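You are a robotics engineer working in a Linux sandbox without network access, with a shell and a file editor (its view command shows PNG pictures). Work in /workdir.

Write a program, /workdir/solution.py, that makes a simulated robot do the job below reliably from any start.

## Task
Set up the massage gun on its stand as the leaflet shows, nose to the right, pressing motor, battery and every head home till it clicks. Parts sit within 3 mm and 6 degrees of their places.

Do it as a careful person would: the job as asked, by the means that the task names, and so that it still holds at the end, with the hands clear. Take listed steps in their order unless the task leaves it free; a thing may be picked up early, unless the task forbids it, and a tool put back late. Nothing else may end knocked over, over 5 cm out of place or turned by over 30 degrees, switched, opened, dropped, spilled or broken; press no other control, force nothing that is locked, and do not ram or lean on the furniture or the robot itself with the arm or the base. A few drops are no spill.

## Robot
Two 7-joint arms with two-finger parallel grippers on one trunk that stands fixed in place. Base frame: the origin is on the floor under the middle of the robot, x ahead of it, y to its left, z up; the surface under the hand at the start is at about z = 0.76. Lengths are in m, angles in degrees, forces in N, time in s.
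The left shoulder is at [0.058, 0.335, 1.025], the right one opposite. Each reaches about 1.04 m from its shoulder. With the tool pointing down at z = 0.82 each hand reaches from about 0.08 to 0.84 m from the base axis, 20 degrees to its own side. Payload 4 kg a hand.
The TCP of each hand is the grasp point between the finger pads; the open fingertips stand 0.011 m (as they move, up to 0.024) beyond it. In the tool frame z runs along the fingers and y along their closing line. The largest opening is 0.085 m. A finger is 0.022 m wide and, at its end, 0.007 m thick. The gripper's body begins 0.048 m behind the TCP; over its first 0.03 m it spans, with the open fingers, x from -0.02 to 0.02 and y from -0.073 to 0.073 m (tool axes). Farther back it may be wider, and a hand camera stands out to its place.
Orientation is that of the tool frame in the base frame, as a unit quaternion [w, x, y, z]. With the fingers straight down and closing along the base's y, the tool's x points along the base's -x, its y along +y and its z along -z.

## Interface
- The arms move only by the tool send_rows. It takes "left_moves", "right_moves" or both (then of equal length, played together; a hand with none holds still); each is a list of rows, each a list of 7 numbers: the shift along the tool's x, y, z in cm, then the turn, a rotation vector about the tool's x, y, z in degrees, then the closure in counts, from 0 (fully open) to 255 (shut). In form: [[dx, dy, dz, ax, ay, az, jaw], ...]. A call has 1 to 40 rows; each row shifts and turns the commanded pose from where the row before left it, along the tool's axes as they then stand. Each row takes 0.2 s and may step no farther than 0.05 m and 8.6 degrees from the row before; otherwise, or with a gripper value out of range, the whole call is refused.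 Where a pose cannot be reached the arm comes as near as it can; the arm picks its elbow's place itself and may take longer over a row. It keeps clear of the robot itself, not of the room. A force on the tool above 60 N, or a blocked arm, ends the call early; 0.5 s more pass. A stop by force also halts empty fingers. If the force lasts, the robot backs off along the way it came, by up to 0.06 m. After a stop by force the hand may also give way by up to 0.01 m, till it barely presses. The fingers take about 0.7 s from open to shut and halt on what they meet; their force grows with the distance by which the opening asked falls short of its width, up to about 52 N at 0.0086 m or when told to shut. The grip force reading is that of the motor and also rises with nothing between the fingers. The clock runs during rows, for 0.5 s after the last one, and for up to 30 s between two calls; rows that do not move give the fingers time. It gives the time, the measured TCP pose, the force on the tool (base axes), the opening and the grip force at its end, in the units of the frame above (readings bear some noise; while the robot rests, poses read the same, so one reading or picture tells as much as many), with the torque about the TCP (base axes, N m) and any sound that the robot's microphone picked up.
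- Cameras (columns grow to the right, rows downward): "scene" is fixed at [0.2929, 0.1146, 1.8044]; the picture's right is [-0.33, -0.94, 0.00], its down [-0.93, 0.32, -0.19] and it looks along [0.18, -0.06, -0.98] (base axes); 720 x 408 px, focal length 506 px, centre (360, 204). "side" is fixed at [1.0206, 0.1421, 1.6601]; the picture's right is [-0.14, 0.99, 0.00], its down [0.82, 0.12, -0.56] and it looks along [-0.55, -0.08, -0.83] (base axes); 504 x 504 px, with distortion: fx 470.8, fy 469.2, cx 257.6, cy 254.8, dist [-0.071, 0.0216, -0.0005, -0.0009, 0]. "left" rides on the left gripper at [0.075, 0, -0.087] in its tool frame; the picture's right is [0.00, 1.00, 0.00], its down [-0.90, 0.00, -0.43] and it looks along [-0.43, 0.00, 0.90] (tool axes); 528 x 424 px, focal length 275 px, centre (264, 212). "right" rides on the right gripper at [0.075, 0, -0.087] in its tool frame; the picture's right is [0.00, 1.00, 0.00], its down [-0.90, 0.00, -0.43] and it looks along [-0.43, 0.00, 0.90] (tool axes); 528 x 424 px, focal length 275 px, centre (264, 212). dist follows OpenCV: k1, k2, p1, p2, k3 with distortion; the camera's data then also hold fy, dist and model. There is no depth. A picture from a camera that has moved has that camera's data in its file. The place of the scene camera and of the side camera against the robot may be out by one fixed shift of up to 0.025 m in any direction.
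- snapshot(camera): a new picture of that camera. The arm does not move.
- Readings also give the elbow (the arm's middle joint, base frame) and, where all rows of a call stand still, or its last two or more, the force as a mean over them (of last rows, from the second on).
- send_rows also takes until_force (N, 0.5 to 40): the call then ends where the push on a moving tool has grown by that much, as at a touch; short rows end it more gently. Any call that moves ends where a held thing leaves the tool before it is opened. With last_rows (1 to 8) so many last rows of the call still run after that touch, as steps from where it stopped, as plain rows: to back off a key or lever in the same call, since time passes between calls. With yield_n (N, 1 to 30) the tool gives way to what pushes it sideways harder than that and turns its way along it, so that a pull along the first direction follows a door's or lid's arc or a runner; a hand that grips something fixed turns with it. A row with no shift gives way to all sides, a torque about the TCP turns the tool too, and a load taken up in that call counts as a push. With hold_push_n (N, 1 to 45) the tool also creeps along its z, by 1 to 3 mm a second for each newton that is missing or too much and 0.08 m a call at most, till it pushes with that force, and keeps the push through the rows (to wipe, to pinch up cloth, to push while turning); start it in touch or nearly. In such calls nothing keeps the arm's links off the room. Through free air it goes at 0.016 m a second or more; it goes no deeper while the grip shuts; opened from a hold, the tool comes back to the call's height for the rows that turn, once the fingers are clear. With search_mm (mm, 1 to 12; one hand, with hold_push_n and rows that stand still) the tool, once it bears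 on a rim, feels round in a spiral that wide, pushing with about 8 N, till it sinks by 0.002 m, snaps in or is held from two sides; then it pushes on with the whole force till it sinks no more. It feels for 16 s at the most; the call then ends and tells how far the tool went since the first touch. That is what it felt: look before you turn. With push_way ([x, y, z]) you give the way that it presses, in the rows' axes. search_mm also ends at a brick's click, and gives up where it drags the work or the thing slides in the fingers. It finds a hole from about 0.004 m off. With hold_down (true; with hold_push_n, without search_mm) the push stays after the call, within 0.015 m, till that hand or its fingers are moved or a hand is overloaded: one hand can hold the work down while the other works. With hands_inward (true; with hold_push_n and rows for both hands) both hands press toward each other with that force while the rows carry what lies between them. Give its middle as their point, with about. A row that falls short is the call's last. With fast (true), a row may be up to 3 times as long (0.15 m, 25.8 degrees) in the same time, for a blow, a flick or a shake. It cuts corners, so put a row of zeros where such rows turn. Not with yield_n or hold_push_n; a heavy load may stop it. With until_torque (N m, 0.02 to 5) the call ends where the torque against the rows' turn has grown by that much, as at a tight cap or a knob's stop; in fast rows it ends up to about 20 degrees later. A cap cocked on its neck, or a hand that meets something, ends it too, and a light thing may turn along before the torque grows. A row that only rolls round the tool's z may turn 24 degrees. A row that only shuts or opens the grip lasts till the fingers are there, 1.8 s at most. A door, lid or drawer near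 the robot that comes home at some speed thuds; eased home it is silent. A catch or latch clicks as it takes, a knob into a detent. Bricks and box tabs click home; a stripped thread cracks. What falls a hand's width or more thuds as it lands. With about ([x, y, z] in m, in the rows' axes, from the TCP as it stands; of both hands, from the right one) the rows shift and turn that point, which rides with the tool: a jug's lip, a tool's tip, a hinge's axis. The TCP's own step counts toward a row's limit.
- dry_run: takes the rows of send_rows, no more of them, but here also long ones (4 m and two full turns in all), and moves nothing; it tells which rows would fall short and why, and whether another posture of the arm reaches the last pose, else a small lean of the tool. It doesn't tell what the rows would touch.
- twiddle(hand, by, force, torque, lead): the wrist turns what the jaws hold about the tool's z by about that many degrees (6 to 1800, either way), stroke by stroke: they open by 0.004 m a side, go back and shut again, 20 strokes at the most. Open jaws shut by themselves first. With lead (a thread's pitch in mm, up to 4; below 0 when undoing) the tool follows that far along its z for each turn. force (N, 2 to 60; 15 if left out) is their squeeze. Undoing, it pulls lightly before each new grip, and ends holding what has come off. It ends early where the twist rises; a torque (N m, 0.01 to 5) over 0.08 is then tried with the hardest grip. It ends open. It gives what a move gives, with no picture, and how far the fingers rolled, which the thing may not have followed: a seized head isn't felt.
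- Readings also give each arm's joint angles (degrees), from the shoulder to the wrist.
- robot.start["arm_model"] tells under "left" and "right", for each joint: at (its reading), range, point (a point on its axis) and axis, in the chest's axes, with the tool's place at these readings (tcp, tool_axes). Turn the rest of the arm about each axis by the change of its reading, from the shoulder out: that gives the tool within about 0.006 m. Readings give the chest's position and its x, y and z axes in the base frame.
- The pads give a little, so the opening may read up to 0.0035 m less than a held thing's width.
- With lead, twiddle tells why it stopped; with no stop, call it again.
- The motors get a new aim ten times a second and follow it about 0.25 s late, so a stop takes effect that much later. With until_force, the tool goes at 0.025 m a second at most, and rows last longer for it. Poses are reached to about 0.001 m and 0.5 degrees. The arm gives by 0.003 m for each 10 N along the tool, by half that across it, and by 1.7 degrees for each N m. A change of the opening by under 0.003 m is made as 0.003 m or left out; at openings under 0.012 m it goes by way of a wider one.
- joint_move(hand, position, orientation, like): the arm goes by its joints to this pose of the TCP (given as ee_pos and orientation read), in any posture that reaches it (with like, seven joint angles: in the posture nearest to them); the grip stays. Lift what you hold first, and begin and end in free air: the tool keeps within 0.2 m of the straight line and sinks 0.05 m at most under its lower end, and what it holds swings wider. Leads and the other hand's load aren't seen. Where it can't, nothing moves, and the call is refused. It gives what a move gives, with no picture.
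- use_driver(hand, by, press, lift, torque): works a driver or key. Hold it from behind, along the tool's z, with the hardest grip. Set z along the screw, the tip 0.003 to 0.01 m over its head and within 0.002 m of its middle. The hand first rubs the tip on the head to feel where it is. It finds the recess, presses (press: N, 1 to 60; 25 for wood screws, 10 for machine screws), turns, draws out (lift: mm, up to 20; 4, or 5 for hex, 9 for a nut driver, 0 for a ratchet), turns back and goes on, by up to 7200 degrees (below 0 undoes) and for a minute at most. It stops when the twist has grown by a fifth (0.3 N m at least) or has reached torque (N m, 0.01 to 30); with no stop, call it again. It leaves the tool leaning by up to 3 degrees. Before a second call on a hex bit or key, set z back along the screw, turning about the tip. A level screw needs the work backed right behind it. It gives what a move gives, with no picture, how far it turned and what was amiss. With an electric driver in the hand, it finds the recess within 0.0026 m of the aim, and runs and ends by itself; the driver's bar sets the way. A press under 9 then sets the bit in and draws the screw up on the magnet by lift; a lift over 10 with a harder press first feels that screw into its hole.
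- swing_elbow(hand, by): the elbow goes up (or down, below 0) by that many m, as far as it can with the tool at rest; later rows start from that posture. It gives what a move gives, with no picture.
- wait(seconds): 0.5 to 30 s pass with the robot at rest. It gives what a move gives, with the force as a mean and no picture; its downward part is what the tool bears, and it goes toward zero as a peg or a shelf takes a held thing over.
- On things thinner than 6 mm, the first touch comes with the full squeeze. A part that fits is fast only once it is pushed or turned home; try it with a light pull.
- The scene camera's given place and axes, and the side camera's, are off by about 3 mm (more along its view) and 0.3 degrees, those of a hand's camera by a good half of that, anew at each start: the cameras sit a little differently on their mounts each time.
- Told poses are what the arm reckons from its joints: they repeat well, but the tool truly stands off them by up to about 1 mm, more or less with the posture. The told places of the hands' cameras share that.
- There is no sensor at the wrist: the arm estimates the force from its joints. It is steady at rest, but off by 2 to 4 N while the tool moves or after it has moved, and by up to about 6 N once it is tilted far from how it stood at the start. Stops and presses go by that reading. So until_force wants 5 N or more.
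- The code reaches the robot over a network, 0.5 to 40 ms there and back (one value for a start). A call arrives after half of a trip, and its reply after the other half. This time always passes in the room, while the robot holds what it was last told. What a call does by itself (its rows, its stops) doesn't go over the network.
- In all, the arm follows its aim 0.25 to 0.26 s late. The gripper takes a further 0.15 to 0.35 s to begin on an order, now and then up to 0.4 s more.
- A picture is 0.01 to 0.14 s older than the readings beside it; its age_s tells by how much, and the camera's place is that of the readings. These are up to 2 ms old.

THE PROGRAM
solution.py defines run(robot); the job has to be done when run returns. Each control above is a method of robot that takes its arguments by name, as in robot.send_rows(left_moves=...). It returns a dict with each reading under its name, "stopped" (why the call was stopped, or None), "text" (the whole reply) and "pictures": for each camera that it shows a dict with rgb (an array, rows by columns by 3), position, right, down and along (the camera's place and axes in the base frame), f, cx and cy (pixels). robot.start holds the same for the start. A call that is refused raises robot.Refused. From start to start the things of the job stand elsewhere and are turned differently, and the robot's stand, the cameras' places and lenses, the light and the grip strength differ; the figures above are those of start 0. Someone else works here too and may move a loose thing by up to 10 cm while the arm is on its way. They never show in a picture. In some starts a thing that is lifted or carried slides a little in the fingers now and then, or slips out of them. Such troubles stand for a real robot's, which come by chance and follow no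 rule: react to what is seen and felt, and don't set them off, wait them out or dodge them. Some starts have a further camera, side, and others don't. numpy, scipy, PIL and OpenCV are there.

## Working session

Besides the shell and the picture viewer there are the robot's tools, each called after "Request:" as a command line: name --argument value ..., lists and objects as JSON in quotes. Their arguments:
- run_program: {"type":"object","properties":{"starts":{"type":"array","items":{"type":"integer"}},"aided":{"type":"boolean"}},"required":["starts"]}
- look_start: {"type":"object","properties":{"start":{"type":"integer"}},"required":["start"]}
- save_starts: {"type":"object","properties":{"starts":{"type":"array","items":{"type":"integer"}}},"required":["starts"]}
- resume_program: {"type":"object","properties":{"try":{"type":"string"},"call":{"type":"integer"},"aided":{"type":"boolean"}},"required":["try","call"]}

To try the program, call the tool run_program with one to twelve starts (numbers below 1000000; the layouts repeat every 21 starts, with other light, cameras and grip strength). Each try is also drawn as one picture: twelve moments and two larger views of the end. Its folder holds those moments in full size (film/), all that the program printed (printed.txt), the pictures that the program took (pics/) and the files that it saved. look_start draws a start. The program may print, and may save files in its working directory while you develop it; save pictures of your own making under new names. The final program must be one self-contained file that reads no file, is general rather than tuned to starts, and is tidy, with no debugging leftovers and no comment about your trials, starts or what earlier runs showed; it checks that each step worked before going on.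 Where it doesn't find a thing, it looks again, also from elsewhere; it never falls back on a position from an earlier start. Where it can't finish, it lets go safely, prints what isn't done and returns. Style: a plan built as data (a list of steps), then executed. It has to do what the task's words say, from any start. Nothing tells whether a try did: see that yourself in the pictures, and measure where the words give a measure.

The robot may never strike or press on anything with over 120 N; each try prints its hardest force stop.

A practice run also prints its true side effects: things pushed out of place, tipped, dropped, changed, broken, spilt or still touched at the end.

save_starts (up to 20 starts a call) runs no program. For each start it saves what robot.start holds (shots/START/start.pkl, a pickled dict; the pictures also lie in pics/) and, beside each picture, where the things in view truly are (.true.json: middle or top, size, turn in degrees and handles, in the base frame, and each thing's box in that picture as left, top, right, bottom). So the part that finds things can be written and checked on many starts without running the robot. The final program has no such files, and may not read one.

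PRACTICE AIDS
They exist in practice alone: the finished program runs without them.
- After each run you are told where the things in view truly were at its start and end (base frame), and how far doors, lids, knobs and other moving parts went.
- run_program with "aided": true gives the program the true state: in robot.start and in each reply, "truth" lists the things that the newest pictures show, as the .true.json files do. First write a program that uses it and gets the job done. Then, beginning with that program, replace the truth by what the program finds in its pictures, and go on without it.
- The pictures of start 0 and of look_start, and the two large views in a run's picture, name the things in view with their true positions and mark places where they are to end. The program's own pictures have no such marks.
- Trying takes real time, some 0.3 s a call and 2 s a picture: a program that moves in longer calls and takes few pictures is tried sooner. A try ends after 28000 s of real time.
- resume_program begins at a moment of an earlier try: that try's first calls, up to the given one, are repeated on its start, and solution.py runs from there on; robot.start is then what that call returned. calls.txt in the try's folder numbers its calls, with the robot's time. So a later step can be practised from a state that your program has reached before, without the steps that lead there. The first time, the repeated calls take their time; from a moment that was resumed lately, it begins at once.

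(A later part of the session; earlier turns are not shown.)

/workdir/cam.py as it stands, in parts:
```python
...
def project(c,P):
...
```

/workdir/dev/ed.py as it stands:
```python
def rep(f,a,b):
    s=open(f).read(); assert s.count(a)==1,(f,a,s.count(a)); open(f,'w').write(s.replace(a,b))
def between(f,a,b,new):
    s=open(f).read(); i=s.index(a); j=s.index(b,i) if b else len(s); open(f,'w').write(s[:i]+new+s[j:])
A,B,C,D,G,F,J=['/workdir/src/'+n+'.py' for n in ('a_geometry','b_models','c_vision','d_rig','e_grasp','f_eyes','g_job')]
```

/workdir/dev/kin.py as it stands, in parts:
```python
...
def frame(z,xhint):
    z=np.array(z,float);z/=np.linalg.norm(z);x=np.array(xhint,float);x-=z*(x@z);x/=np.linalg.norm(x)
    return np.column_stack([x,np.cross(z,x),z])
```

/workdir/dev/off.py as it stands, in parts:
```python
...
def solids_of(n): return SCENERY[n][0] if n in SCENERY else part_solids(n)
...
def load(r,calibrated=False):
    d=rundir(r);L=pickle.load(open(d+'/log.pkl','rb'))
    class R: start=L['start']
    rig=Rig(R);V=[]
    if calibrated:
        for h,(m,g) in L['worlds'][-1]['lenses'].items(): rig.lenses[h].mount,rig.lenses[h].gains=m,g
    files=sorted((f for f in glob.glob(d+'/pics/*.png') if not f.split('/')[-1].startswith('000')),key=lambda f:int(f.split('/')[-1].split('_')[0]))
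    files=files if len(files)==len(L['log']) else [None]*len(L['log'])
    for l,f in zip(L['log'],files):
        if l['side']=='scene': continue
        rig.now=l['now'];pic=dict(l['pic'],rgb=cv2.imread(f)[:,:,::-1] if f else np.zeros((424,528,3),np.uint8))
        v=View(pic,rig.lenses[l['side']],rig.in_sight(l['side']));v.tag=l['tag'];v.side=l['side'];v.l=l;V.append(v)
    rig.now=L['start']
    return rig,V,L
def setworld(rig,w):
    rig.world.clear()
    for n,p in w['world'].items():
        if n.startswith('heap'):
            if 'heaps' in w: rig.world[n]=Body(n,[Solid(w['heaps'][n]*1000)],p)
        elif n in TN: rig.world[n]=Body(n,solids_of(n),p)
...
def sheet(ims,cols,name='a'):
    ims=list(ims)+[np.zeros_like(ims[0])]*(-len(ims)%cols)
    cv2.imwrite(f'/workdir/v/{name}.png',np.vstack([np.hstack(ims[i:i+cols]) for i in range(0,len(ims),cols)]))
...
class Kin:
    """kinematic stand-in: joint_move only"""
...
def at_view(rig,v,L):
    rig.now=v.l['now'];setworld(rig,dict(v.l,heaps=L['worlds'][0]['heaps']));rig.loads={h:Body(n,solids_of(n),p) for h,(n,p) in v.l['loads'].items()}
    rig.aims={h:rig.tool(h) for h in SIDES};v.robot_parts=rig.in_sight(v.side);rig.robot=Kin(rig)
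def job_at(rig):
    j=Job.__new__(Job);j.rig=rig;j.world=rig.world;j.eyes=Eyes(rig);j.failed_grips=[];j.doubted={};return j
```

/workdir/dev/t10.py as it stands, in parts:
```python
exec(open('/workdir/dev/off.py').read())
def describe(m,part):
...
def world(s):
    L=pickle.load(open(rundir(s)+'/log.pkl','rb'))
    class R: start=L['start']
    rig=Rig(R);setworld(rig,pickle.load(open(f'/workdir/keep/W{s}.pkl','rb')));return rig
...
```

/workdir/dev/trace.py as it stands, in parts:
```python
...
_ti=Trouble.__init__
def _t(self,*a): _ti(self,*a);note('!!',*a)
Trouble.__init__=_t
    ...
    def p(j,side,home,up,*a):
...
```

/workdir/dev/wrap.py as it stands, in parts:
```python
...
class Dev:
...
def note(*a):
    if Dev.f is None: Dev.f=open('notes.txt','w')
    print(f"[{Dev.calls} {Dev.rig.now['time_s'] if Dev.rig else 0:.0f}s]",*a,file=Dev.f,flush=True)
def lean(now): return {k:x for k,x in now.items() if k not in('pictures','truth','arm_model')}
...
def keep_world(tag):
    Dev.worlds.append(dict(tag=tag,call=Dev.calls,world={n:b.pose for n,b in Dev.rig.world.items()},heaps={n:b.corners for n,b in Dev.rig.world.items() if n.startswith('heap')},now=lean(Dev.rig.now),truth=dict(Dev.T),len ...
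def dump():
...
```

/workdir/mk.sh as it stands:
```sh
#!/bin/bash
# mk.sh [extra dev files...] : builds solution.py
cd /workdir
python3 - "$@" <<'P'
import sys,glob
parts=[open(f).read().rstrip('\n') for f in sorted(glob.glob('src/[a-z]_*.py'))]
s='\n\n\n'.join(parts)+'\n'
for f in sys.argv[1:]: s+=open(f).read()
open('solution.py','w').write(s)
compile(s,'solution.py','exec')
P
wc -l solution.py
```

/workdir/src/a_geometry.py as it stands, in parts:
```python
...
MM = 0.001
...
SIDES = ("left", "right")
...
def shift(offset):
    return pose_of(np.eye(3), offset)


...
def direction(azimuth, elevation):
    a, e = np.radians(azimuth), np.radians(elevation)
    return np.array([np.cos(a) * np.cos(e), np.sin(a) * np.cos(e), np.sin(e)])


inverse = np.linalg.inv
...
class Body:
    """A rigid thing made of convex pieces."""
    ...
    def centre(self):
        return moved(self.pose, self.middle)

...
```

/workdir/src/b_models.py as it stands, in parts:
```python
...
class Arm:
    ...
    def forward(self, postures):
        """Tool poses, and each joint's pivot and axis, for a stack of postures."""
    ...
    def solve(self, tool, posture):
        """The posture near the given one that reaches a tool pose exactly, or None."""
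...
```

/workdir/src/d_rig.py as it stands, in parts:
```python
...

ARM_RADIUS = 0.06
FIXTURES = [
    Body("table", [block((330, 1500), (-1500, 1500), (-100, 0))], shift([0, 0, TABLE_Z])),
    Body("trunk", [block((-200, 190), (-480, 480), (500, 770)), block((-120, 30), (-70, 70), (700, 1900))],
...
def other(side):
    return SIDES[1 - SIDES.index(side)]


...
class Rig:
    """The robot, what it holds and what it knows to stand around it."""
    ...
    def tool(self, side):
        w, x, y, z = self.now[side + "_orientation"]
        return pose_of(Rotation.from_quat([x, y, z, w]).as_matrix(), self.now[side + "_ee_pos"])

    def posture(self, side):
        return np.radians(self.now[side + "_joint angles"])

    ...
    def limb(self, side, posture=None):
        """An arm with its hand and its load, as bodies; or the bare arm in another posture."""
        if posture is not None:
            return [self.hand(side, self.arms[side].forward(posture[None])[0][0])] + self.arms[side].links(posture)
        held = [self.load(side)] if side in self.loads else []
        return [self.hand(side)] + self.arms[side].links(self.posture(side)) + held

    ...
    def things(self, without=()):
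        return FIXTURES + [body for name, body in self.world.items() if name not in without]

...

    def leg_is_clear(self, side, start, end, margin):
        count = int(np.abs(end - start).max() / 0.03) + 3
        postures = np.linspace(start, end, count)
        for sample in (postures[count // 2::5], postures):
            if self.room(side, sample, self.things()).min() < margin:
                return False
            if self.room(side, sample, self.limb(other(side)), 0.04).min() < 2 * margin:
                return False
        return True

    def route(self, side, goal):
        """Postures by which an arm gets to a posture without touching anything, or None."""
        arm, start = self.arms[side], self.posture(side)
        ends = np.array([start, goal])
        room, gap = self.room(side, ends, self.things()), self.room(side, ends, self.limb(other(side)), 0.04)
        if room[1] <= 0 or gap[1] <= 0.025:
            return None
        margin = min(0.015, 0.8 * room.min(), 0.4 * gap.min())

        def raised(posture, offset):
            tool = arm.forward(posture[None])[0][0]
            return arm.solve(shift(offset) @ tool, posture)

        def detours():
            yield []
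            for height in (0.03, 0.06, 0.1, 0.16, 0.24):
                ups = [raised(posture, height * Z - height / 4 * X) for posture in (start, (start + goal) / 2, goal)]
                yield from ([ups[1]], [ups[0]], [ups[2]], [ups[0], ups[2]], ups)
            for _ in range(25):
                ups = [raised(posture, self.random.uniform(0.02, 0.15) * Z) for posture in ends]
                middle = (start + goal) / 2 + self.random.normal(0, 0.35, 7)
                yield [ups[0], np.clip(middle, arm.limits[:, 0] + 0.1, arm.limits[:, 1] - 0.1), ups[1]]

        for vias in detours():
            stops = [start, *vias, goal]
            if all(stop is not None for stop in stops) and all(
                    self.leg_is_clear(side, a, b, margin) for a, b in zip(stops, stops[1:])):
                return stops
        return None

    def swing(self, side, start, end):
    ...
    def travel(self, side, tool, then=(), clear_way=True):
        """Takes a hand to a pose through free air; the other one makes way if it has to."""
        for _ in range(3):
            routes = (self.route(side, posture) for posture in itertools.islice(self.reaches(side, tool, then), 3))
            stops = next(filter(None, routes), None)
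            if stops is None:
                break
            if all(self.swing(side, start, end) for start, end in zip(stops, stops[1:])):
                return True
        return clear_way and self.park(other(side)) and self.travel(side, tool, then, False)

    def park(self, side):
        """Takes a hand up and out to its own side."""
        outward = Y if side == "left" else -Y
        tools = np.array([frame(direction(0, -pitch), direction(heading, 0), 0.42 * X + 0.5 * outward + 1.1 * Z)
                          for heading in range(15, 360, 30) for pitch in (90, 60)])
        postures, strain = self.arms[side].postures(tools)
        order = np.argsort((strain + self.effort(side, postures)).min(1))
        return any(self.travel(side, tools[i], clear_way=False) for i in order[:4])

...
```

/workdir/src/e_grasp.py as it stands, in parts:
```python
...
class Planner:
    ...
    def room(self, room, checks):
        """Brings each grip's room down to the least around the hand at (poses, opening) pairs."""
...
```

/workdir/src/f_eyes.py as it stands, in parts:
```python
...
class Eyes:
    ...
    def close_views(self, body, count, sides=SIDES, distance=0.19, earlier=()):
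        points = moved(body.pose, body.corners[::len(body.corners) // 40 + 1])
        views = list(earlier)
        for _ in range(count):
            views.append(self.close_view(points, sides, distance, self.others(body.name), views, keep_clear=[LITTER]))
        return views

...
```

```bash
cd /workdir; ./mk.sh dev/wrap.py dev/trace.py; cat > dev/sum.sh <<'E'
#!/bin/bash
# sum.sh RUN : keeps the pictures and sums up the notes
cd /workdir
for d in runs/$1_start*; do
  [ -d $d/pics ] && { mkdir -p keep/$(basename $d); cp -rn $d/pics $d/film keep/$(basename $d)/ 2>/dev/null; }
  echo "== $(basename $d): $(grep DONE $d/notes.txt | sed 's/.*DONE //' | cut -c1-3 | tr '\n' ' ') $(tail -1 $d/calls.txt | cut -d' ' -f1-3) lead $(grep -c '] lead' $d/notes.txt) feel $(grep -c FEEL $d/notes.txt)"
  grep -E '!!|Traceback|Error' $d/notes.txt | grep -v refused | sed 's/^\[[0-9]* [0-9]*s\] !! //' | sort | uniq -c | sort -rn | head -8 | tr '\n' ';' | tr -s ' '; echo
done
E
chmod +x dev/sum.sh; python3 - <<'E'
exec(open('dev/ed.py').read())
rep('dev/off.py',"glob.glob(d+'/pics/*.png')","glob.glob(d+'/pics/*.png') or glob.glob(d.replace('/runs/','/keep/')+'/pics/*.png')")
E
```

```text
2224 solution.py
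```

Request:
run_program --starts '[0,2,4,5,8,10]' --aided true

```text
start 0: the program ran to its end; ended at 1041 s after 602 calls; force stops 0; side effects: none; picture: runs/018_start0/film.png
truly, at the start (base frame, m): gun stand middle [0.552, 0.041, 0.79], turned -91.0 degrees; gun handle middle [0.496, -0.168, 0.836], turned -91.0 degrees; gun motor middle [0.502, 0.301, 0.819], turned -91.0 degrees; spare battery middle [0.652, -0.242, 0.793], turned 103.0 degrees; flat head middle [0.61, -0.186, 0.789], turned -60.0 degrees; bullet head middle [0.573, -0.249, 0.817], turned -1.0 degrees; fork head middle [0.529, -0.255, 0.785], turned -1.0 degrees; wedge head middle [0.58, 0.331, 0.814], turned -1.0 degrees; thumb head middle [0.654, 0.25, 0.814], turned -1.0 degrees; cushion head middle [0.579, 0.251, 0.812], turned -1.0 degrees; ball head middle [0.655, 0.33, 0.818], turned -1.0 degrees; grey latch tongue middle [0.723, -0.124, 0.904], turned to 0.0 degrees (shut 0.0, open 20.0); A-marked box front latch middle [0.733, -0.124, 0.911], turned to 165.0 degrees (shut 0.0, open 165.0); drying board middle [0.576, 0.041, 0.779], turned -91.0 degrees; red gym shorts middle [0.602, 0.516, 0.79], its own corners (two of the hem, then the upper outer ends) [[0.558, 0.403, 0.785], [0.531, 0.518, 0.761], [0.678, 0.552, 0.762], [0.578, 0.382, 0.767]], the middle of its top edge [0.725, 0.481, 0.776], 19% lying open; A-marked box middle [0.873, -0.124, 0.848], turned 0.0 degrees
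truly, at the end (base frame, m): gun stand middle [0.552, 0.041, 0.79], turned -91.0 degrees; gun handle middle [0.588, 0.08, 0.842], turned -65.0 degrees; gun motor middle [0.588, 0.077, 0.925], turned -91.0 degrees; spare battery middle [0.587, -0.064, 0.816], turned 153.0 degrees; flat head middle [0.52, 0.167, 0.816], turned -93.0 degrees; bullet head middle [0.519, 0.117, 0.825], turned 46.0 degrees; fork head middle [0.518, 0.067, 0.824], turned 89.0 degrees; wedge head middle [0.518, 0.017, 0.822], turned -90.0 degrees; thumb head middle [0.517, -0.033, 0.822], turned 89.0 degrees; cushion head middle [0.516, -0.083, 0.821], turned -44.0 degrees; ball head middle [0.587, -0.02, 0.932], turned 179.0 degrees; red gym shorts middle [0.602, 0.516, 0.79], its own corners (two of the hem, then the upper outer ends) [[0.558, 0.403, 0.785], [0.531, 0.518, 0.761], [0.678, 0.552, 0.762], [0.578, 0.382, 0.767]], the middle of its top edge [0.725, 0.481, 0.776], 19% lying open
truly, parts that move: grey latch tongue turns from 0 (shut) to 20 (open) degrees: 0 at the start, 0 to 0 on the way, 0 at the end; A-marked box front latch turns from 0 (shut) to 165 (open) degrees: 165 at the start, 165 to 165 on the way, 165 at the end; kitchen scale tare button slides from 0 (shut) to 2 (open) mm: -0 at the start, -0 to -0 on the way, -0 at the end; A-marked box rear latch turns from 0 (shut) to 165 (open) degrees: 165 at the start, 165 to 165 on the way, 165 at the end

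start 2: the program ran to its end; ended at 1174 s after 580 calls; force stops 0; side effects: none; picture: runs/018_start2/film.png
truly, at the start (base frame, m): gun stand middle [0.556, -0.028, 0.79], turned -98.0 degrees; gun handle middle [0.519, -0.224, 0.836], turned -89.0 degrees; gun motor middle [0.513, 0.245, 0.819], turned -89.0 degrees; spare battery middle [0.686, -0.334, 0.793], turned -119.0 degrees; flat head middle [0.597, -0.223, 0.808], turned 1.0 degrees; bullet head middle [0.598, -0.303, 0.817], turned 1.0 degrees; fork head middle [0.474, -0.335, 0.777], turned -179.0 degrees; wedge head middle [0.59, 0.277, 0.814], turned 1.0 degrees; thumb head middle [0.666, 0.198, 0.814], turned 1.0 degrees; cushion head middle [0.591, 0.197, 0.812], turned 1.0 degrees; ball head middle [0.665, 0.278, 0.818], turned 1.0 degrees; grey latch tongue middle [0.723, -0.174, 0.904], turned to 0.0 degrees (shut 0.0, open 20.0); A-marked box front latch middle [0.733, -0.174, 0.911], turned to 165.0 degrees (shut 0.0, open 165.0); drying board middle [0.594, -0.013, 0.779], turned -89.0 degrees; A-marked box middle [0.873, -0.174, 0.848], turned 0.0 degrees
truly, at the end (base frame, m): gun stand middle [0.557, -0.028, 0.79], turned -98.0 degrees; gun handle middle [0.598, 0.006, 0.842], turned -54.0 degrees; gun motor middle [0.598, 0.003, 0.925], turned -96.0 degrees; spare battery middle [0.577, -0.137, 0.816], turned 171.0 degrees; flat head middle [0.542, 0.102, 0.816], turned 38.0 degrees; bullet head middle [0.534, 0.051, 0.825], turned 22.0 degrees; fork head middle [0.527, 0.002, 0.824], turned 82.0 degrees; wedge head middle [0.52, -0.048, 0.822], turned -98.0 degrees; thumb head middle [0.512, -0.097, 0.822], turned 81.0 degrees; cushion head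 middle [0.505, -0.146, 0.821], turned -4.0 degrees; ball head middle [0.587, -0.094, 0.932], turned 173.0 degrees; red gym shorts middle [0.602, 0.466, 0.79], its own corners (two of the hem, then the upper outer ends) [[0.558, 0.353, 0.785], [0.531, 0.468, 0.761], [0.678, 0.502, 0.762], [0.578, 0.332, 0.767]], the middle of its top edge [0.725, 0.431, 0.776], 19% lying open
truly, parts that move: grey latch tongue turns from 0 (shut) to 20 (open) degrees: 0 at the start, 0 to 0 on the way, 0 at the end; A-marked box front latch turns from 0 (shut) to 165 (open) degrees: 165 at the start, 165 to 165 on the way, 165 at the end; kitchen scale tare button slides from 0 (shut) to 2 (open) mm: -0 at the start, -0 to -0 on the way, -0 at the end; A-marked box rear latch turns from 0 (shut) to 165 (open) degrees: 165 at the start, 165 to 165 on the way, 165 at the end; grey latch tongue turns from 0 (shut) to 20 (open) degrees: 0 at the start, 0 to 0 on the way, 0 at the end; grey latch tongue turns from 0 (shut) to 20 (open) degrees: 0 at the start, 0 to 0 on the way, 0 at the end
Not done: install the handle (there is no place to look from).

start 4: the program ran to its end; ended at 1030 s after 556 calls; force stops 0; side effects: none; picture: runs/018_start4/film.png
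truly, at the start (base frame, m): gun stand middle [0.61, -0.052, 0.79], turned -88.0 degrees; gun handle middle [0.544, -0.278, 0.836], turned -92.0 degrees; gun motor middle [0.546, 0.205, 0.819], turned -88.0 degrees; spare battery middle [0.874, -0.32, 0.779], turned -170.0 degrees; flat head middle [0.644, -0.261, 0.808], turned 2.0 degrees; bullet head middle [0.7, -0.272, 0.786], turned 48.0 degrees; fork head middle [0.567, -0.344, 0.815], turned 2.0 degrees; wedge head middle [0.623, 0.239, 0.814], turned 2.0 degrees; thumb head middle [0.701, 0.162, 0.814], turned 2.0 degrees; cushion head middle [0.626, 0.159, 0.812], turned 2.0 degrees; ball head middle [0.697, 0.242, 0.818], turned 2.0 degrees; drying board middle [0.635, -0.051, 0.779], turned -88.0 degrees; red gym shorts middle [0.652, 0.466, 0.79], its own corners (two of the hem, then the upper outer ends) [[0.608, 0.353, 0.785], [0.581, 0.468, 0.761], [0.728, 0.502, 0.762], [0.628, 0.332, 0.767]], the middle of its top edge [0.775, 0.431, 0.776], 19% lying open; grey latch tongue middle [0.77, -0.204, 0.904], turned to 0.0 degrees (shut 0.0, open 20.0); A-marked box front latch middle [0.779, -0.203, 0.911], turned to 165.0 degrees (shut 0.0, open 165.0); massage gun leaflet middle [0.91, 0.213, 0.893], turned -90.0 degrees
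truly, at the end (base frame, m): gun stand middle [0.61, -0.052, 0.79], turned -88.0 degrees; gun handle middle [0.644, -0.01, 0.842], turned -62.0 degrees; gun motor middle [0.644, -0.013, 0.925], turned -87.0 degrees; spare battery middle [0.651, -0.155, 0.816], turned 115.0 degrees; flat head middle [0.571, 0.072, 0.816], turned 38.0 degrees; bullet head middle [0.574, 0.022, 0.825], turned 153.0 degrees; fork head middle [0.575, -0.028, 0.824], turned 92.0 degrees; wedge head middle [0.577, -0.078, 0.823], turned -87.0 degrees; thumb head middle [0.58, -0.128, 0.822], turned 96.0 degrees; cushion head middle [0.582, -0.178, 0.821], turned 16.0 degrees; ball head middle [0.65, -0.11, 0.932], turned -179.0 degrees; red gym shorts middle [0.652, 0.466, 0.79], its own corners (two of the hem, then the upper outer ends) [[0.608, 0.353, 0.785], [0.581, 0.468, 0.761], [0.728, 0.502, 0.762], [0.628, 0.332, 0.767]], the middle of its top edge [0.775, 0.431, 0.776], 19% lying open
truly, parts that move: grey latch tongue turns from 0 (shut) to 20 (open) degrees: 0 at the start, 0 to 0 on the way, 0 at the end; A-marked box front latch turns from 0 (shut) to 165 (open) degrees: 165 at the start, 165 to 165 on the way, 165 at the end; kitchen scale tare button slides from 0 (shut) to 2 (open) mm: -0 at the start, -0 to -0 on the way, -0 at the end; collar grip turns from 0 (shut) to 40 (open) degrees: -0 at the start, -0 to -0 on the way, -0 at the end; collar grip turns from 0 (shut) to 40 (open) degrees: -0 at the start, -0 to -0 on the way, -0 at the end; collar grip turns from 0 (shut) to 40 (open) degrees: -0 at the start, -0 to -0 on the way, -0 at the end

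start 5: the program ran to its end; ended at 6632 s after 2764 calls; force stops 0; side effects: gun battery is still touched; picture: runs/018_start5/film.png
truly, at the start (base frame, m): gun stand middle [0.62, -0.015, 0.79], turned -90.0 degrees; gun handle middle [0.545, -0.211, 0.836], turned 38.0 degrees; gun motor middle [0.567, 0.244, 0.819], turned -90.0 degrees; spare battery middle [0.737, -0.273, 0.793], turned 88.0 degrees; flat head middle [0.686, -0.206, 0.789], turned 100.0 degrees; bullet head middle [0.645, -0.305, 0.817], turned 0.0 degrees; fork head middle [0.521, -0.286, 0.778], turned -21.0 degrees; wedge head middle [0.645, 0.275, 0.814], turned 0.0 degrees; thumb head middle [0.72, 0.195, 0.814], turned 0.0 degrees; cushion head middle [0.645, 0.195, 0.812], turned 0.0 degrees; ball head middle [0.72, 0.275, 0.818], turned 0.0 degrees; grey latch tongue middle [0.773, -0.174, 0.904], turned to 0.0 degrees (shut 0.0, open 20.0); A-marked box front latch middle [0.783, -0.174, 0.911], turned to 165.0 degrees (shut 0.0, open 165.0); drying board middle [0.645, -0.015, 0.779], turned -90.0 degrees
truly, at the end (base frame, m): gun stand middle [0.62, -0.015, 0.79], turned -90.0 degrees; gun handle middle [0.545, -0.211, 0.836], turned 38.0 degrees; gun motor middle [0.567, 0.244, 0.819], turned -90.0 degrees; spare battery middle [0.737, -0.273, 0.852], turned -129.0 degrees; flat head middle [0.686, -0.206, 0.789], turned 101.0 degrees; bullet head middle [0.645, -0.305, 0.817], turned 0.0 degrees; fork head middle [0.521, -0.286, 0.778], turned -21.0 degrees; wedge head middle [0.645, 0.275, 0.814], turned 0.0 degrees; thumb head middle [0.72, 0.195, 0.814], turned 0.0 degrees; cushion head middle [0.645, 0.195, 0.812], turned 0.0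 degrees; ball head middle [0.72, 0.275, 0.818], turned 0.0 degrees; grey latch tongue middle [0.773, -0.174, 0.904], turned to 0.0 degrees (shut 0.0, open 20.0); A-marked box front latch middle [0.783, -0.174, 0.911], turned to 165.0 degrees (shut 0.0, open 165.0); A-marked box middle [0.923, -0.174, 0.848], turned 0.0 degrees; drying board middle [0.645, -0.015, 0.779], turned -90.0 degrees; red gym shorts middle [0.652, 0.466, 0.79], its own corners (two of the hem, then the upper outer ends) [[0.608, 0.353, 0.785], [0.581, 0.468, 0.761], [0.728, 0.502, 0.762], [0.628, 0.332, 0.767]], the middle of its top edge [0.775, 0.431, 0.776], 19% lying open
truly, parts that move: grey latch tongue turns from 0 (shut) to 20 (open) degrees: 0 at the start, 0 to 0 on the way, 0 at the end; A-marked box front latch turns from 0 (shut) to 165 (open) degrees: 165 at the start, 165 to 165 on the way, 165 at the end; kitchen scale tare button slides from 0 (shut) to 2 (open) mm: -0 at the start, -0 to -0 on the way, -0 at the end; collar grip turns from 0 (shut) to 40 (open) degrees: -0 at the start, -0 to -0 on the way, -0 at the end
Not done: install the battery (there is nowhere to leave the battery).
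Not done: install the handle (there is nowhere to leave the battery).
Not done: install the motor (there is nowhere to leave the battery).
Not done: install the ball (there is nowhere to leave the battery).
Not done: install the fork (there is nowhere to leave the battery).
Not done: install the wedge (there is nowhere to leave the battery).
Not done: install the thumb (there is nowhere to leave the battery).
Not done: install the cushion (there is nowhere to leave the battery).
Not done: install the bullet (there is nowhere to leave the battery).
Not done: install the flat (there is nowhere to leave the battery).
Not done: mend the set (there is nowhere to leave the battery).
Not done: withdraw the hands (there is nowhere to leave the battery).
Not done: check the set (out of place: battery, handle, motor, ball, flat, bullet, fork, wedge, thumb, cushion).

start 8: the program ran to its end; ended at 1081 s after 599 calls; force stops 0; side effects: none; picture: runs/018_start8/film.png
truly, at the start (base frame, m): gun stand middle [0.666, 0.035, 0.79], turned -88.0 degrees; gun handle middle [0.595, -0.164, 0.836], turned -159.0 degrees; gun motor middle [0.606, 0.292, 0.819], turned -88.0 degrees; spare battery middle [0.918, -0.296, 0.779], turned 175.0 degrees; flat head middle [0.752, -0.156, 0.789], turned -15.0 degrees; bullet head middle [0.614, -0.389, 0.772], turned 79.0 degrees; fork head middle [0.619, -0.257, 0.815], turned 2.0 degrees; wedge head middle [0.683, 0.325, 0.814], turned 2.0 degrees; thumb head middle [0.76, 0.247, 0.814], turned 2.0 degrees; cushion head middle [0.685, 0.245, 0.812], turned 2.0 degrees; ball head middle [0.758, 0.327, 0.818], turned 2.0 degrees
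truly, at the end (base frame, m): gun stand middle [0.667, 0.035, 0.79], turned -88.0 degrees; gun handle middle [0.702, 0.076, 0.842], turned -120.0 degrees; gun motor middle [0.702, 0.073, 0.925], turned -87.0 degrees; spare battery middle [0.706, -0.069, 0.816], turned 170.0 degrees; flat head middle [0.63, 0.159, 0.816], turned -2.0 degrees; bullet head middle [0.631, 0.109, 0.825], turned -21.0 degrees; fork head middle [0.632, 0.059, 0.824], turned 91.0 degrees; wedge head middle [0.634, 0.009, 0.822], turned -88.0 degrees; thumb head middle [0.635, -0.041, 0.822], turned 93.0 degrees; cushion head middle [0.636, -0.091, 0.82], turned 6.0 degrees; ball head middle [0.707, -0.025, 0.932], turned -178.0 degrees; red gym shorts middle [0.702, 0.516, 0.79], its own corners (two of the hem, then the upper outer ends) [[0.658, 0.403, 0.785], [0.631, 0.518, 0.761], [0.778, 0.552, 0.762], [0.678, 0.382, 0.767]], the middle of its top edge [0.825, 0.481, 0.776], 19% lying open
truly, parts that move: grey latch tongue turns from 0 (shut) to 20 (open) degrees: 0 at the start, 0 to 0 on the way, 0 at the end; A-marked box front latch turns from 0 (shut) to 165 (open) degrees: 165 at the start, 165 to 165 on the way, 165 at the end; collar grip turns from 0 (shut) to 40 (open) degrees: -0 at the start, -0 to -0 on the way, -0 at the end; collar grip turns from 0 (shut) to 40 (open) degrees: -0 at the start, -0 to -0 on the way, -0 at the end; collar grip turns from 0 (shut) to 40 (open) degrees: -0 at the start, -0 to -0 on the way, -0 at the end; collar grip turns from 0 (shut) to 40 (open) degrees: -0 at the start, -0 to -0 on the way, -0 at the end; collar grip turns from 0 (shut) to 40 (open) degrees: -0 at the start, -0 to -0 on the way, -0 at the end; kitchen scale tare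 button slides from 0 (shut) to 2 (open) mm: -0 at the start, -0 to -0 on the way, -0 at the end

start 10: the program ran to its end; ended at 2976 s after 1475 calls; force stops 0; side effects: gun cushion on the floor; picture: runs/018_start10/film.png
truly, at the start (base frame, m): gun stand middle [0.665, 0.087, 0.79], turned 106.0 degrees; gun handle middle [0.598, -0.117, 0.836], turned 10.0 degrees; gun motor middle [0.62, 0.336, 0.819], turned -90.0 degrees; spare battery middle [0.772, -0.206, 0.793], turned 85.0 degrees; flat head middle [0.732, -0.139, 0.789], turned -126.0 degrees; bullet head middle [0.654, -0.176, 0.786], turned 162.0 degrees; fork head middle [0.566, -0.213, 0.775], turned 158.0 degrees; wedge head middle [0.698, 0.366, 0.814], turned 0.0 degrees; thumb head middle [0.773, 0.286, 0.814], turned 0.0 degrees; cushion head middle [0.698, 0.286, 0.812], turned 0.0 degrees; ball head middle [0.773, 0.366, 0.818], turned 0.0 degrees; drying board middle [0.697, 0.076, 0.779], turned -90.0 degrees; red gym shorts middle [0.702, 0.566, 0.79], its own corners (two of the hem, then the upper outer ends) [[0.658, 0.454, 0.785], [0.631, 0.568, 0.761], [0.778, 0.602, 0.762], [0.678, 0.432, 0.767]], the middle of its top edge [0.825, 0.532, 0.776], 19% lying open
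truly, at the end (base frame, m): gun stand middle [0.68, 0.085, 0.79], turned -98.0 degrees; gun handle middle [0.721, 0.12, 0.842], turned 38.0 degrees; gun motor middle [0.72, 0.117, 0.925], turned -98.0 degrees; spare battery middle [0.701, -0.024, 0.816], turned 28.0 degrees; flat head middle [0.665, 0.214, 0.816], turned -104.0 degrees; bullet head middle [0.657, 0.164, 0.825], turned 78.0 degrees; fork head middle [0.65, 0.115, 0.824], turned 83.0 degrees; wedge head middle [0.643, 0.065, 0.822], turned -98.0 degrees; thumb head middle [0.636, 0.016, 0.822], turned 77.0 degrees; cushion head middle [0.79, -0.684, 0.018], turned 31.0 degrees; ball head middle [0.777, -0.366, 0.778], turned -150.0 degrees; red gym shorts middle [0.702, 0.566, 0.79], its own corners (two of the hem, then the upper outer ends) [[0.658, 0.453, 0.785], [0.631, 0.568, 0.761], [0.778, 0.602, 0.762], [0.678, 0.432, 0.766]], the middle of its top edge [0.825, 0.532, 0.776], 19% lying open
truly, parts that move: grey latch tongue turns from 0 (shut) to 20 (open) degrees: 0 at the start, 0 to 0 on the way, 0 at the end; A-marked box front latch turns from 0 (shut) to 165 (open) degrees: 165 at the start, 165 to 165 on the way, 165 at the end; kitchen scale tare button slides from 0 (shut) to 2 (open) mm: -0 at the start, -0 to -0 on the way, -0 at the end; collar grip turns from 0 (shut) to 40 (open) degrees: -0 at the start, -0 to -0 on the way, -0 at the end; collar grip turns from 0 (shut) to 40 (open) degrees: -0 at the start, -0 to -0 on the way, -0 at the end; collar grip turns from 0 (shut) to 40 (open) degrees: -0 at the start, -0 to -0 on the way, -0 at the end; collar grip turns from 0 (shut) to 40 (open) degrees: -0 at the start, -0 to -0 on the way, -0 at the end
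Not done: install the ball (no grasp gets at the ball).
Not done: install the cushion (the cushion has slid in the fingers).
Not done: mend the set (the fingers missed the ball).
Not done: check the set (out of place: ball, cushion).
```

```bash
cd /workdir; dev/sum.sh 018; grep -B4 -A3 "no place" runs/018_start2/notes.txt | cut -c1-160 | head -20; echo; grep -v "locate" runs/018_start5/notes.txt | cut -c1-200 | head -16
```

```text
== 018_start0: bat han mot bal for wed thu cus bul fla  597 1040.6 s lead 5 feel 2
 1 the fork has slid in the fingers; 1 the fork doesn't go home; 1 the fork doesn't find its way in; 1 the cushion doesn't find its way in;
== 018_start10: bat han mot for wed thu bul fla  1472 2976.5 s lead 3 feel 0
 11 no grasp gets at the ball; 10 the cushion has slid in the fingers; 4 the fingers missed the ball; 2 the ball isn't where it was; 2 the ball is nowhere to be seen; 1 the fork doesn't go home; 1 the fingers missed the fork; 1 the cushion is nowhere to be seen;
== 018_start2: bat han mot bal for wed thu cus bul fla  577 1173.8 s lead 3 feel 0
 13 there is no place to look from; 2 the fork doesn't go home; 1 the fork can't be put in as it is held;
== 018_start4: bat han mot bal for wed thu cus bul fla  554 1030.3 s lead 2 feel 3
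 1 the thumb has slid in the fingers; 1 the thumb doesn't find its way in;
== 018_start5:  2764 6632.4 s lead 0 feel 0
 111 there is nowhere to leave the battery; 1 out of place: battery, handle, motor, ball, flat, bullet, fork, wedge, thumb, cushion;
== 018_start8: bat han mot bal for wed thu cus bul fla  590 1080.8 s lead 9 feel 2
 1 the fingers missed the battery;
[69 144s] measure battery n2 host0.76 chg 0.4mm 0.1deg off[-0.0 -0.5 35.0] 0.3deg err[0.2 0.4 -0.8] t0/0
[71 149s] enter battery 9:5.8/0.6/0.1 True
[72 152s] press battery 20:-0.0/0.4/0.4 click True
[75 156s] install DONE battery
[78 174s] !! there is no place to look from
[81 191s] !! there is no place to look from
[84 207s] !! there is no place to look from
[87 223s] !! there is no place to look from
[90 240s] !! there is no place to look from
[93 258s] !! there is no place to look from
[96 274s] !! there is no place to look from
[99 290s] !! there is no place to look from
[102 306s] !! there is no place to look from
[102 306s] !! there is no place to look from
[105 322s] !! there is no place to look from
[108 340s] !! there is no place to look from
[111 358s] !! there is no place to look from
[122 392s] locate handle q0.37 err[-0.4 -0.2 -0.8] t0/0
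[122 392s] locate flat q0.90 err[-0.3 -0.2 -1.0] t0/0
[122 392s] locate bullet q0.72 err[-0.5 0.1 -0.4] t1/0

[40 97s] next_move battery DETOUR r2.9 p90 z36 w72+14
[47 111s] grasp battery w72.1/72 err[-0.4 -0.4 -0.1] t89/90
[76 184s] !! there is nowhere to leave the battery
[103 253s] !! there is nowhere to leave the battery
[130 323s] !! there is nowhere to leave the battery
[157 391s] !! there is nowhere to leave the battery
[184 460s] !! there is nowhere to leave the battery
[211 526s] !! there is nowhere to leave the battery
[238 600s] !! there is nowhere to leave the battery
[265 673s] !! there is nowhere to leave the battery
[292 745s] !! there is nowhere to leave the battery
[293 747s] !! there is nowhere to leave the battery
[319 818s] !! there is nowhere to leave the battery
[346 892s] !! there is nowhere to leave the battery
[373 961s] !! there is nowhere to leave the battery
[400 1025s] !! there is nowhere to leave the battery
```

```bash
cd /workdir; python3 - <<'E'
exec(open('dev/ed.py').read())
rep('dev/wrap.py',"now=lean(Dev.rig.now),truth=dict(Dev.T),lenses","now=lean(Dev.rig.now),loads={h:(b.name,b.pose) for h,b in Dev.rig.loads.items()},truth=dict(Dev.T),lenses")
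rep('dev/trace.py',"note('!!',*a)","note('!!',*a);keep_world('trouble '+str(a[0]))")
s=open('dev/off.py').read()
s+='''
def at_world(rig,w):
    rig.now=w['now'];setworld(rig,w);rig.loads={h:Body(n,solids_of(n),p) for h,(n,p) in w.get('loads',{}).items()}
    rig.aims={h:rig.tool(h) for h in SIDES};rig.robot=Kin(rig)
'''
s=s.replace("j.doubted={};return j","j.doubted={};j.outdated=False;return j")
open('dev/off.py','w').write(s)
E
cat > /tmp/a.py <<'E'
exec(open('/workdir/dev/off.py').read())
def rooms(rig,side):
    q=rig.posture(side)[None]
    return [(b.name,round(rig.room(side,q,[b])[0]*1000,1)) for b in rig.things() if rig.room(side,q,[b])[0]<0.015],rig.room(side,q,rig.limb(other(side)),0.04)
rig,V,L=load('018_start5',True);at_world(rig,L['worlds'][-1])
v=V[-1];rig.loads={'right':Body('battery',solids_of('battery'),inverse(rig.tool('right'))@shift(0.06*Z)@v.l['world']['battery'])}
print([ (h,np.degrees(rig.posture(h)).round(),rig.tool(h)[:3,3],rig.tool(h)[:3,2],rooms(rig,h)) for h in SIDES])
print(rig.arms['right'].solve(rig.tool('right'),rig.posture('right')))
rig,V,L=load('018_start2',True)
w=[w for w in L['worlds'] if w['tag']=='insert'][0];at_world(rig,w)
print([ (h,np.degrees(rig.posture(h)).round(),rig.tool(h)[:3,3],rig.tool(h)[:3,2],rooms(rig,h)) for h in SIDES])
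E
OMP_NUM_THREADS=1 python3 /tmp/a.py; sed -n 76,84p runs/018_start2/calls.txt | tr '\n' ';'; sed -n 47,56p runs/018_start5/calls.txt | tr '\n' ';'
```

```text
76 174.1 s wait;77 174.1 s snapshot;78 189.6 s joint_move;79 190.6 s wait;80 190.6 s snapshot;81 205.7 s joint_move;82 206.7 s wait;83 206.7 s snapshot;84 221.6 s joint_move;47 110.9 s send_rows;48 113.8 s send_rows;49 114.8 s wait;50 116.5 s joint_move;51 119.2 s joint_move;52 121.6 s joint_move;53 123.9 s joint_move;54 126.4 s joint_move;55 128.8 s joint_move;56 131.3 s joint_move;Traceback (most recent call last):
  File "/tmp/a.py", line 6, in <module>
    v=V[-1];rig.loads={'right':Body('battery',solids_of('battery'),inverse(rig.tool('right'))@shift(0.06*Z)@v.l['world']['battery'])}
                                                                                                            ~~~~~~~~~~~~^^^^^^^^^^^
KeyError: 'battery'
```

```bash
cd /workdir; sed -i "s/v=V\[-1\];/v=[x for x in V if x.l['call']<48][-1];/" /tmp/a.py; OMP_NUM_THREADS=1 python3 /tmp/a.py
```

```text
[('left', array([-24.,  12.,   2.,  83.,  -1.,  85.,  11.]), array([0.42, 0.5 , 1.1 ]), array([ 0., -0., -1.]), ([], array([0.04]))), ('right', array([ 12.,  63.,  37.,  43., -41.,  83., -76.]), array([ 0.74, -0.28,  0.86]), array([ 0.01,  0.15, -0.99]), ([('box', np.float64(-0.7))], array([0.04])))]
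[ 0.21  1.1   0.64  0.74 -0.72  1.45 -1.33]
[('left', array([ 44.,  41.,  19.,  45., -21.,  84.,  30.]), array([ 0.56, -0.09,  1.07]), array([ 0.1 , -0.23, -0.97]), ([], array([0.04]))), ('right', array([  69.,   44.,   20.,  118.,  -94.,  -45., -157.]), array([ 0.53, -0.12,  0.89]), array([ 0.8 , -0.35, -0.49]), ([], array([0.04])))]
```

```bash
cd /workdir; python3 - <<'E'
exec(open('dev/ed.py').read())
between(D,'    def leg_is_clear(','        def raised(','''    def leg_is_clear(self, side, start, end, margins):
        count = int(np.abs(end - start).max() / 0.03) + 3
        postures = np.linspace(start, end, count)
        for sample in (postures[count // 2::5], postures):
            least_room, least_gap = margins(sample)
            if (self.room(side, sample, self.things()) < least_room).any():
                return False
            if (self.room(side, sample, self.limb(other(side)), 0.04) < least_gap).any():
                return False
        return True

    def route(self, side, goal):
        """Postures by which an arm gets to a posture without touching anything, or None."""
        arm, start = self.arms[side], self.posture(side)
        ends = np.array([start, goal])
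        rooms = np.array([self.room(side, ends, self.things()), self.room(side, ends, self.limb(other(side)), 0.04)])
        if (rooms[:, 1] <= [0, 0.025]).any():
            return None

        def margins(wanted, postures):
            """The room asked of things and of the other arm; near a cramped end, little more than there is."""
            places = arm.forward(np.vstack([ends, postures]))[0][:, :3, 3]
            distances = np.linalg.norm(places[2:] - places[:2, None], axis=-1)
            ramps = (rooms - 0.2 * np.abs(rooms) - MM)[..., None] + 0.1 * distances
            return np.minimum(ramps.min(1), [[wanted], [0.015 + wanted]])

''')
rep(D,'''        for vias in detours():
            stops = [start, *vias, goal]
            if all(stop is not None for stop in stops) and all(
                    self.leg_is_clear(side, a, b, margin) for a, b in zip(stops, stops[1:])):
                return stops
        return None
''','''        for wanted in (0.015, 0.006):
            for vias in detours():
                stops = [start, *vias, goal]
                if all(stop is not None for stop in stops) and all(self.leg_is_clear(
                        side, a, b, functools.partial(margins, wanted)) for a, b in zip(stops, stops[1:])):
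                    return stops
        return None
''')
E
cat > /tmp/a.py <<'E'
exec(open('/workdir/dev/off.py').read())
rig,V,L=load('018_start2',True)
v=[v for v in V if v.tag=='inspect handle'][1];at_view(rig,v,L);j=job_at(rig)
print([ (h,np.degrees(rig.posture(h)).round(),rig.tool(h)[:3,3],rig.tool(h)[:3,2],rig.room(h,rig.posture(h)[None],rig.limb(other(h)),0.04)) for h in SIDES])
tr=Rig.travel
def t(self,side,tool,then=(),clear_way=True):
    t0=time.time();r=tr(self,side,tool,then,clear_way);print(side,tool[:3,3],clear_way,r,round(time.time()-t0,1));return r
Rig.travel=t
try: j.eyes.close_views(rig.world['handle'],2,earlier=[v])
except Trouble as e: print(e)
print(rig.robot.moves)
E
OMP_NUM_THREADS=1 python3 /tmp/a.py
```

```text
[('left', array([ 44.,  41.,  19.,  45., -21.,  84.,  30.]), array([ 0.56, -0.09,  1.07]), array([ 0.1 , -0.23, -0.97]), array([0.04])), ('right', array([  51.,   37.,    0.,  106., -124.,  -63.,  -67.]), array([ 0.49, -0.16,  0.91]), array([ 0.5 , -0.56, -0.66]), array([0.04]))]
right [ 0.42 -0.5   1.1 ] False False 3.1
right [ 0.42 -0.5   1.1 ] False True 1.1
left [ 0.53 -0.17  0.91] False True 0.0
left [ 0.53 -0.17  0.91] True True 4.2
left [ 0.48 -0.22  0.92] True True 0.0
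[('right', np.float64(5.0)), ('right', np.float64(67.0)), ('right', np.float64(56.0)), ('right', np.float64(56.0)), ('right', np.float64(13.0)), ('left', np.float64(19.0)), ('left', np.float64(19.0)), ('left', np.float64(19.0))]
```

```bash
cd /workdir; python3 - <<'E'
exec(open('dev/ed.py').read())
rep(D,"        return clear_way and self.park(other(side)) and self.travel(side, tool, then, False)\n",'''        return clear_way and self.make_way(side) and self.travel(side, tool, then, False)

    def make_way(self, side):
        """Gets the other arm out of an arm's way; tells whether that was still to be done and went well."""
        if np.linalg.norm(self.tool(other(side))[:3, 3] - PARKING[other(side)]) < 0.02:
            return False
        return self.park(other(side)) or self.park(side) and self.park(other(side))
''')
rep(D,'''        outward = Y if side == "left" else -Y
        tools = np.array([frame(direction(0, -pitch), direction(heading, 0), 0.42 * X + 0.5 * outward + 1.1 * Z)
''','''        tools = np.array([frame(direction(0, -pitch), direction(heading, 0), PARKING[side])
''')
rep(D,"ARM_RADIUS = 0.06\n",'ARM_RADIUS = 0.06\nPARKING = {"left": (0.42, 0.5, 1.1), "right": (0.42, -0.5, 1.1)}\n')
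between(D,'        def raised(posture','        for wanted in','''        def displaced(posture, offset=0 * Z, back=0.0):
            tool = arm.forward(posture[None])[0][0]
            return arm.solve(shift(offset) @ tool @ shift(-back * Z), posture)

        def detours():
            yield []
            for height in (0.03, 0.06, 0.1, 0.16, 0.24):
                ups = [displaced(posture, height * Z - height / 4 * X) for posture in (start, ends.mean(0), goal)]
                backs = [displaced(posture, back=height) for posture in ends]
                yield from ([ups[1]], [ups[0]], [ups[2]], [ups[0], ups[2]], ups, backs[:1], backs[1:], backs)
            for _ in range(25):
                outs = [displaced(posture, self.random.normal(0.06 * Z, 0.04), 0.03) for posture in ends]
                middle = ends.mean(0) + self.random.normal(0, 0.35, 7)
                yield [outs[0], np.clip(middle, arm.limits[:, 0] + 0.1, arm.limits[:, 1] - 0.1), outs[1]]

''')
E
sed -n '/DONE motor/,/DONE fork/p' runs/018_start10/notes.txt | grep -v "locate [wtcfb][ehulo]" | cut -c1-170 | awk '!/NONE|no grasp/ || n++<2' | head -40
```

```text
[447 923s] install DONE motor
[454 935s] locate ball q0.53 err[-0.1 -1.2 0.7] t0/0
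[454 935s] next_move ball DETOUR l2.8 p15 z44 w46+20
[461 953s] grasp ball w45.1/46 err[0.0 -1.2 0.8] t0/0
[468 968s] !! joint_move was refused: it found no way there; nothing moved
[470 974s] lead left [ 24 -11 -15  -8  51 -44  45] off [  3   0  27  -1 -28   0   4]
[475 983s]    * send_rows 6 touch
[479 992s] lay_down 
[488 1008s] locate ball q0.16 err[-44.3 73.8 9.1] t91/74
[495 1020s] locate ball q0.10 err[-47.8 73.8 3.7] t95/74
[505 1038s] locate ball q0.12 err[40.4 191.7 14.3] t2/74
[511 1052s] locate ball q0.10 err[9.6 88.6 -5.8] t77/74
[518 1061s] locate ball q0.21 err[39.1 186.6 15.9] t7/74
[536 1100s] locate ball q0.16 err[38.8 187.9 16.3] t0/74
[543 1115s] locate ball q0.08 err[49.5 208.6 42.6] t85/74
[550 1127s] locate ball q0.19 err[55.6 319.4 9.7] t75/74
[550 1127s] !! the ball is nowhere to be seen
[558 1141s] locate ball q0.16 err[45.0 293.9 7.1] t81/74
[558 1141s] next_move NONE
[558 1141s] !! no grasp gets at the ball
[565 1162s] locate ball q0.19 err[47.5 197.6 -0.0] t90/74
[571 1172s] locate ball q0.26 err[49.3 253.6 7.1] t77/74
[582 1192s] locate ball q0.22 err[38.6 187.4 17.2] t4/74
[590 1210s] locate ball q0.09 err[44.4 218.5 18.7] t66/74
[596 1221s] locate ball q0.20 err[58.1 281.1 -1.2] t85/74
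[615 1259s] locate ball q0.20 err[-211.7 892.2 -2.0] t66/74
[621 1273s] locate ball q0.10 err[-216.9 1002.7 9.0] t83/74
[627 1284s] locate ball q0.11 err[-217.3 1001.0 0.5] t85/74
[627 1284s] next_move ball DETOUR l2.6 p120 z56 w46+20
[638 1307s] MISS ball off(tool) [-0.3 -0.4 0.0] F [-1.2 -3.2 -0.8] w0.0 z [0.4 0.5 -0.8] err[-217.4 1000.7 0.2] t85/74
[641 1312s] !! the fingers missed the ball
[650 1329s] locate ball q0.04 err[-216.9 1000.5 -1.3] t96/74
[660 1346s] locate ball q0.20 err[-172.5 1037.8 12.1] t143/74
[668 1364s] locate ball q0.17 err[-145.6 1051.9 15.0] t46/74
[674 1373s] locate ball q0.20 err[-140.7 1047.9 18.0] t42/74
[674 1373s] next_move ball DETOUR l2.9 p45 z52 w46+20
[679 1384s] !! the ball isn't where it was
[685 1392s] locate ball q0.10 err[-60.3 1061.3 8.9] t90/74
[695 1408s] locate ball q0.23 err[-144.6 1042.7 -3.3] t75/74
[701 1422s] locate ball q0.07 err[-147.7 1046.4 -3.7] t77/74
```

```bash
cd /workdir; cat > /tmp/a.py <<'E'
exec(open('/workdir/dev/off.py').read())
rig,V,L=load('018_start10',True)
vs=[v for v in V if 479<v.l['call']<506][:6]
ims=[]
for v in vs:
    im=(v.rgb[:,:,::-1]**0.7*255).astype(np.uint8).copy()
    t=v.l['truth']['ball head'];p=v.project(np.array(t['centre']));cv2.circle(im,tuple(p.astype(int).tolist()),6,(0,255,0),1)
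    if 'ball' in v.l['world']:
        b=Body('ball',solids_of('ball'),v.l['world']['ball']);p=v.project(b.centre());cv2.circle(im,tuple(p.astype(int).tolist()),6,(255,0,255),1);print(v.l['call'],b.centre()*1000,np.array(t['centre'])*1000)
    ims.append(im)
sheet(ims,3)
E
OMP_NUM_THREADS=1 python3 /tmp/a.py
```

```text
485 [ 776.16 -366.58  777.83] [ 777. -366.  778.]
488 [ 776.16 -366.58  777.83] [ 777. -366.  778.]
491 [ 732.73 -292.15  787.12] [ 777. -366.  778.]
495 [ 732.73 -292.15  787.12] [ 777. -366.  778.]
```

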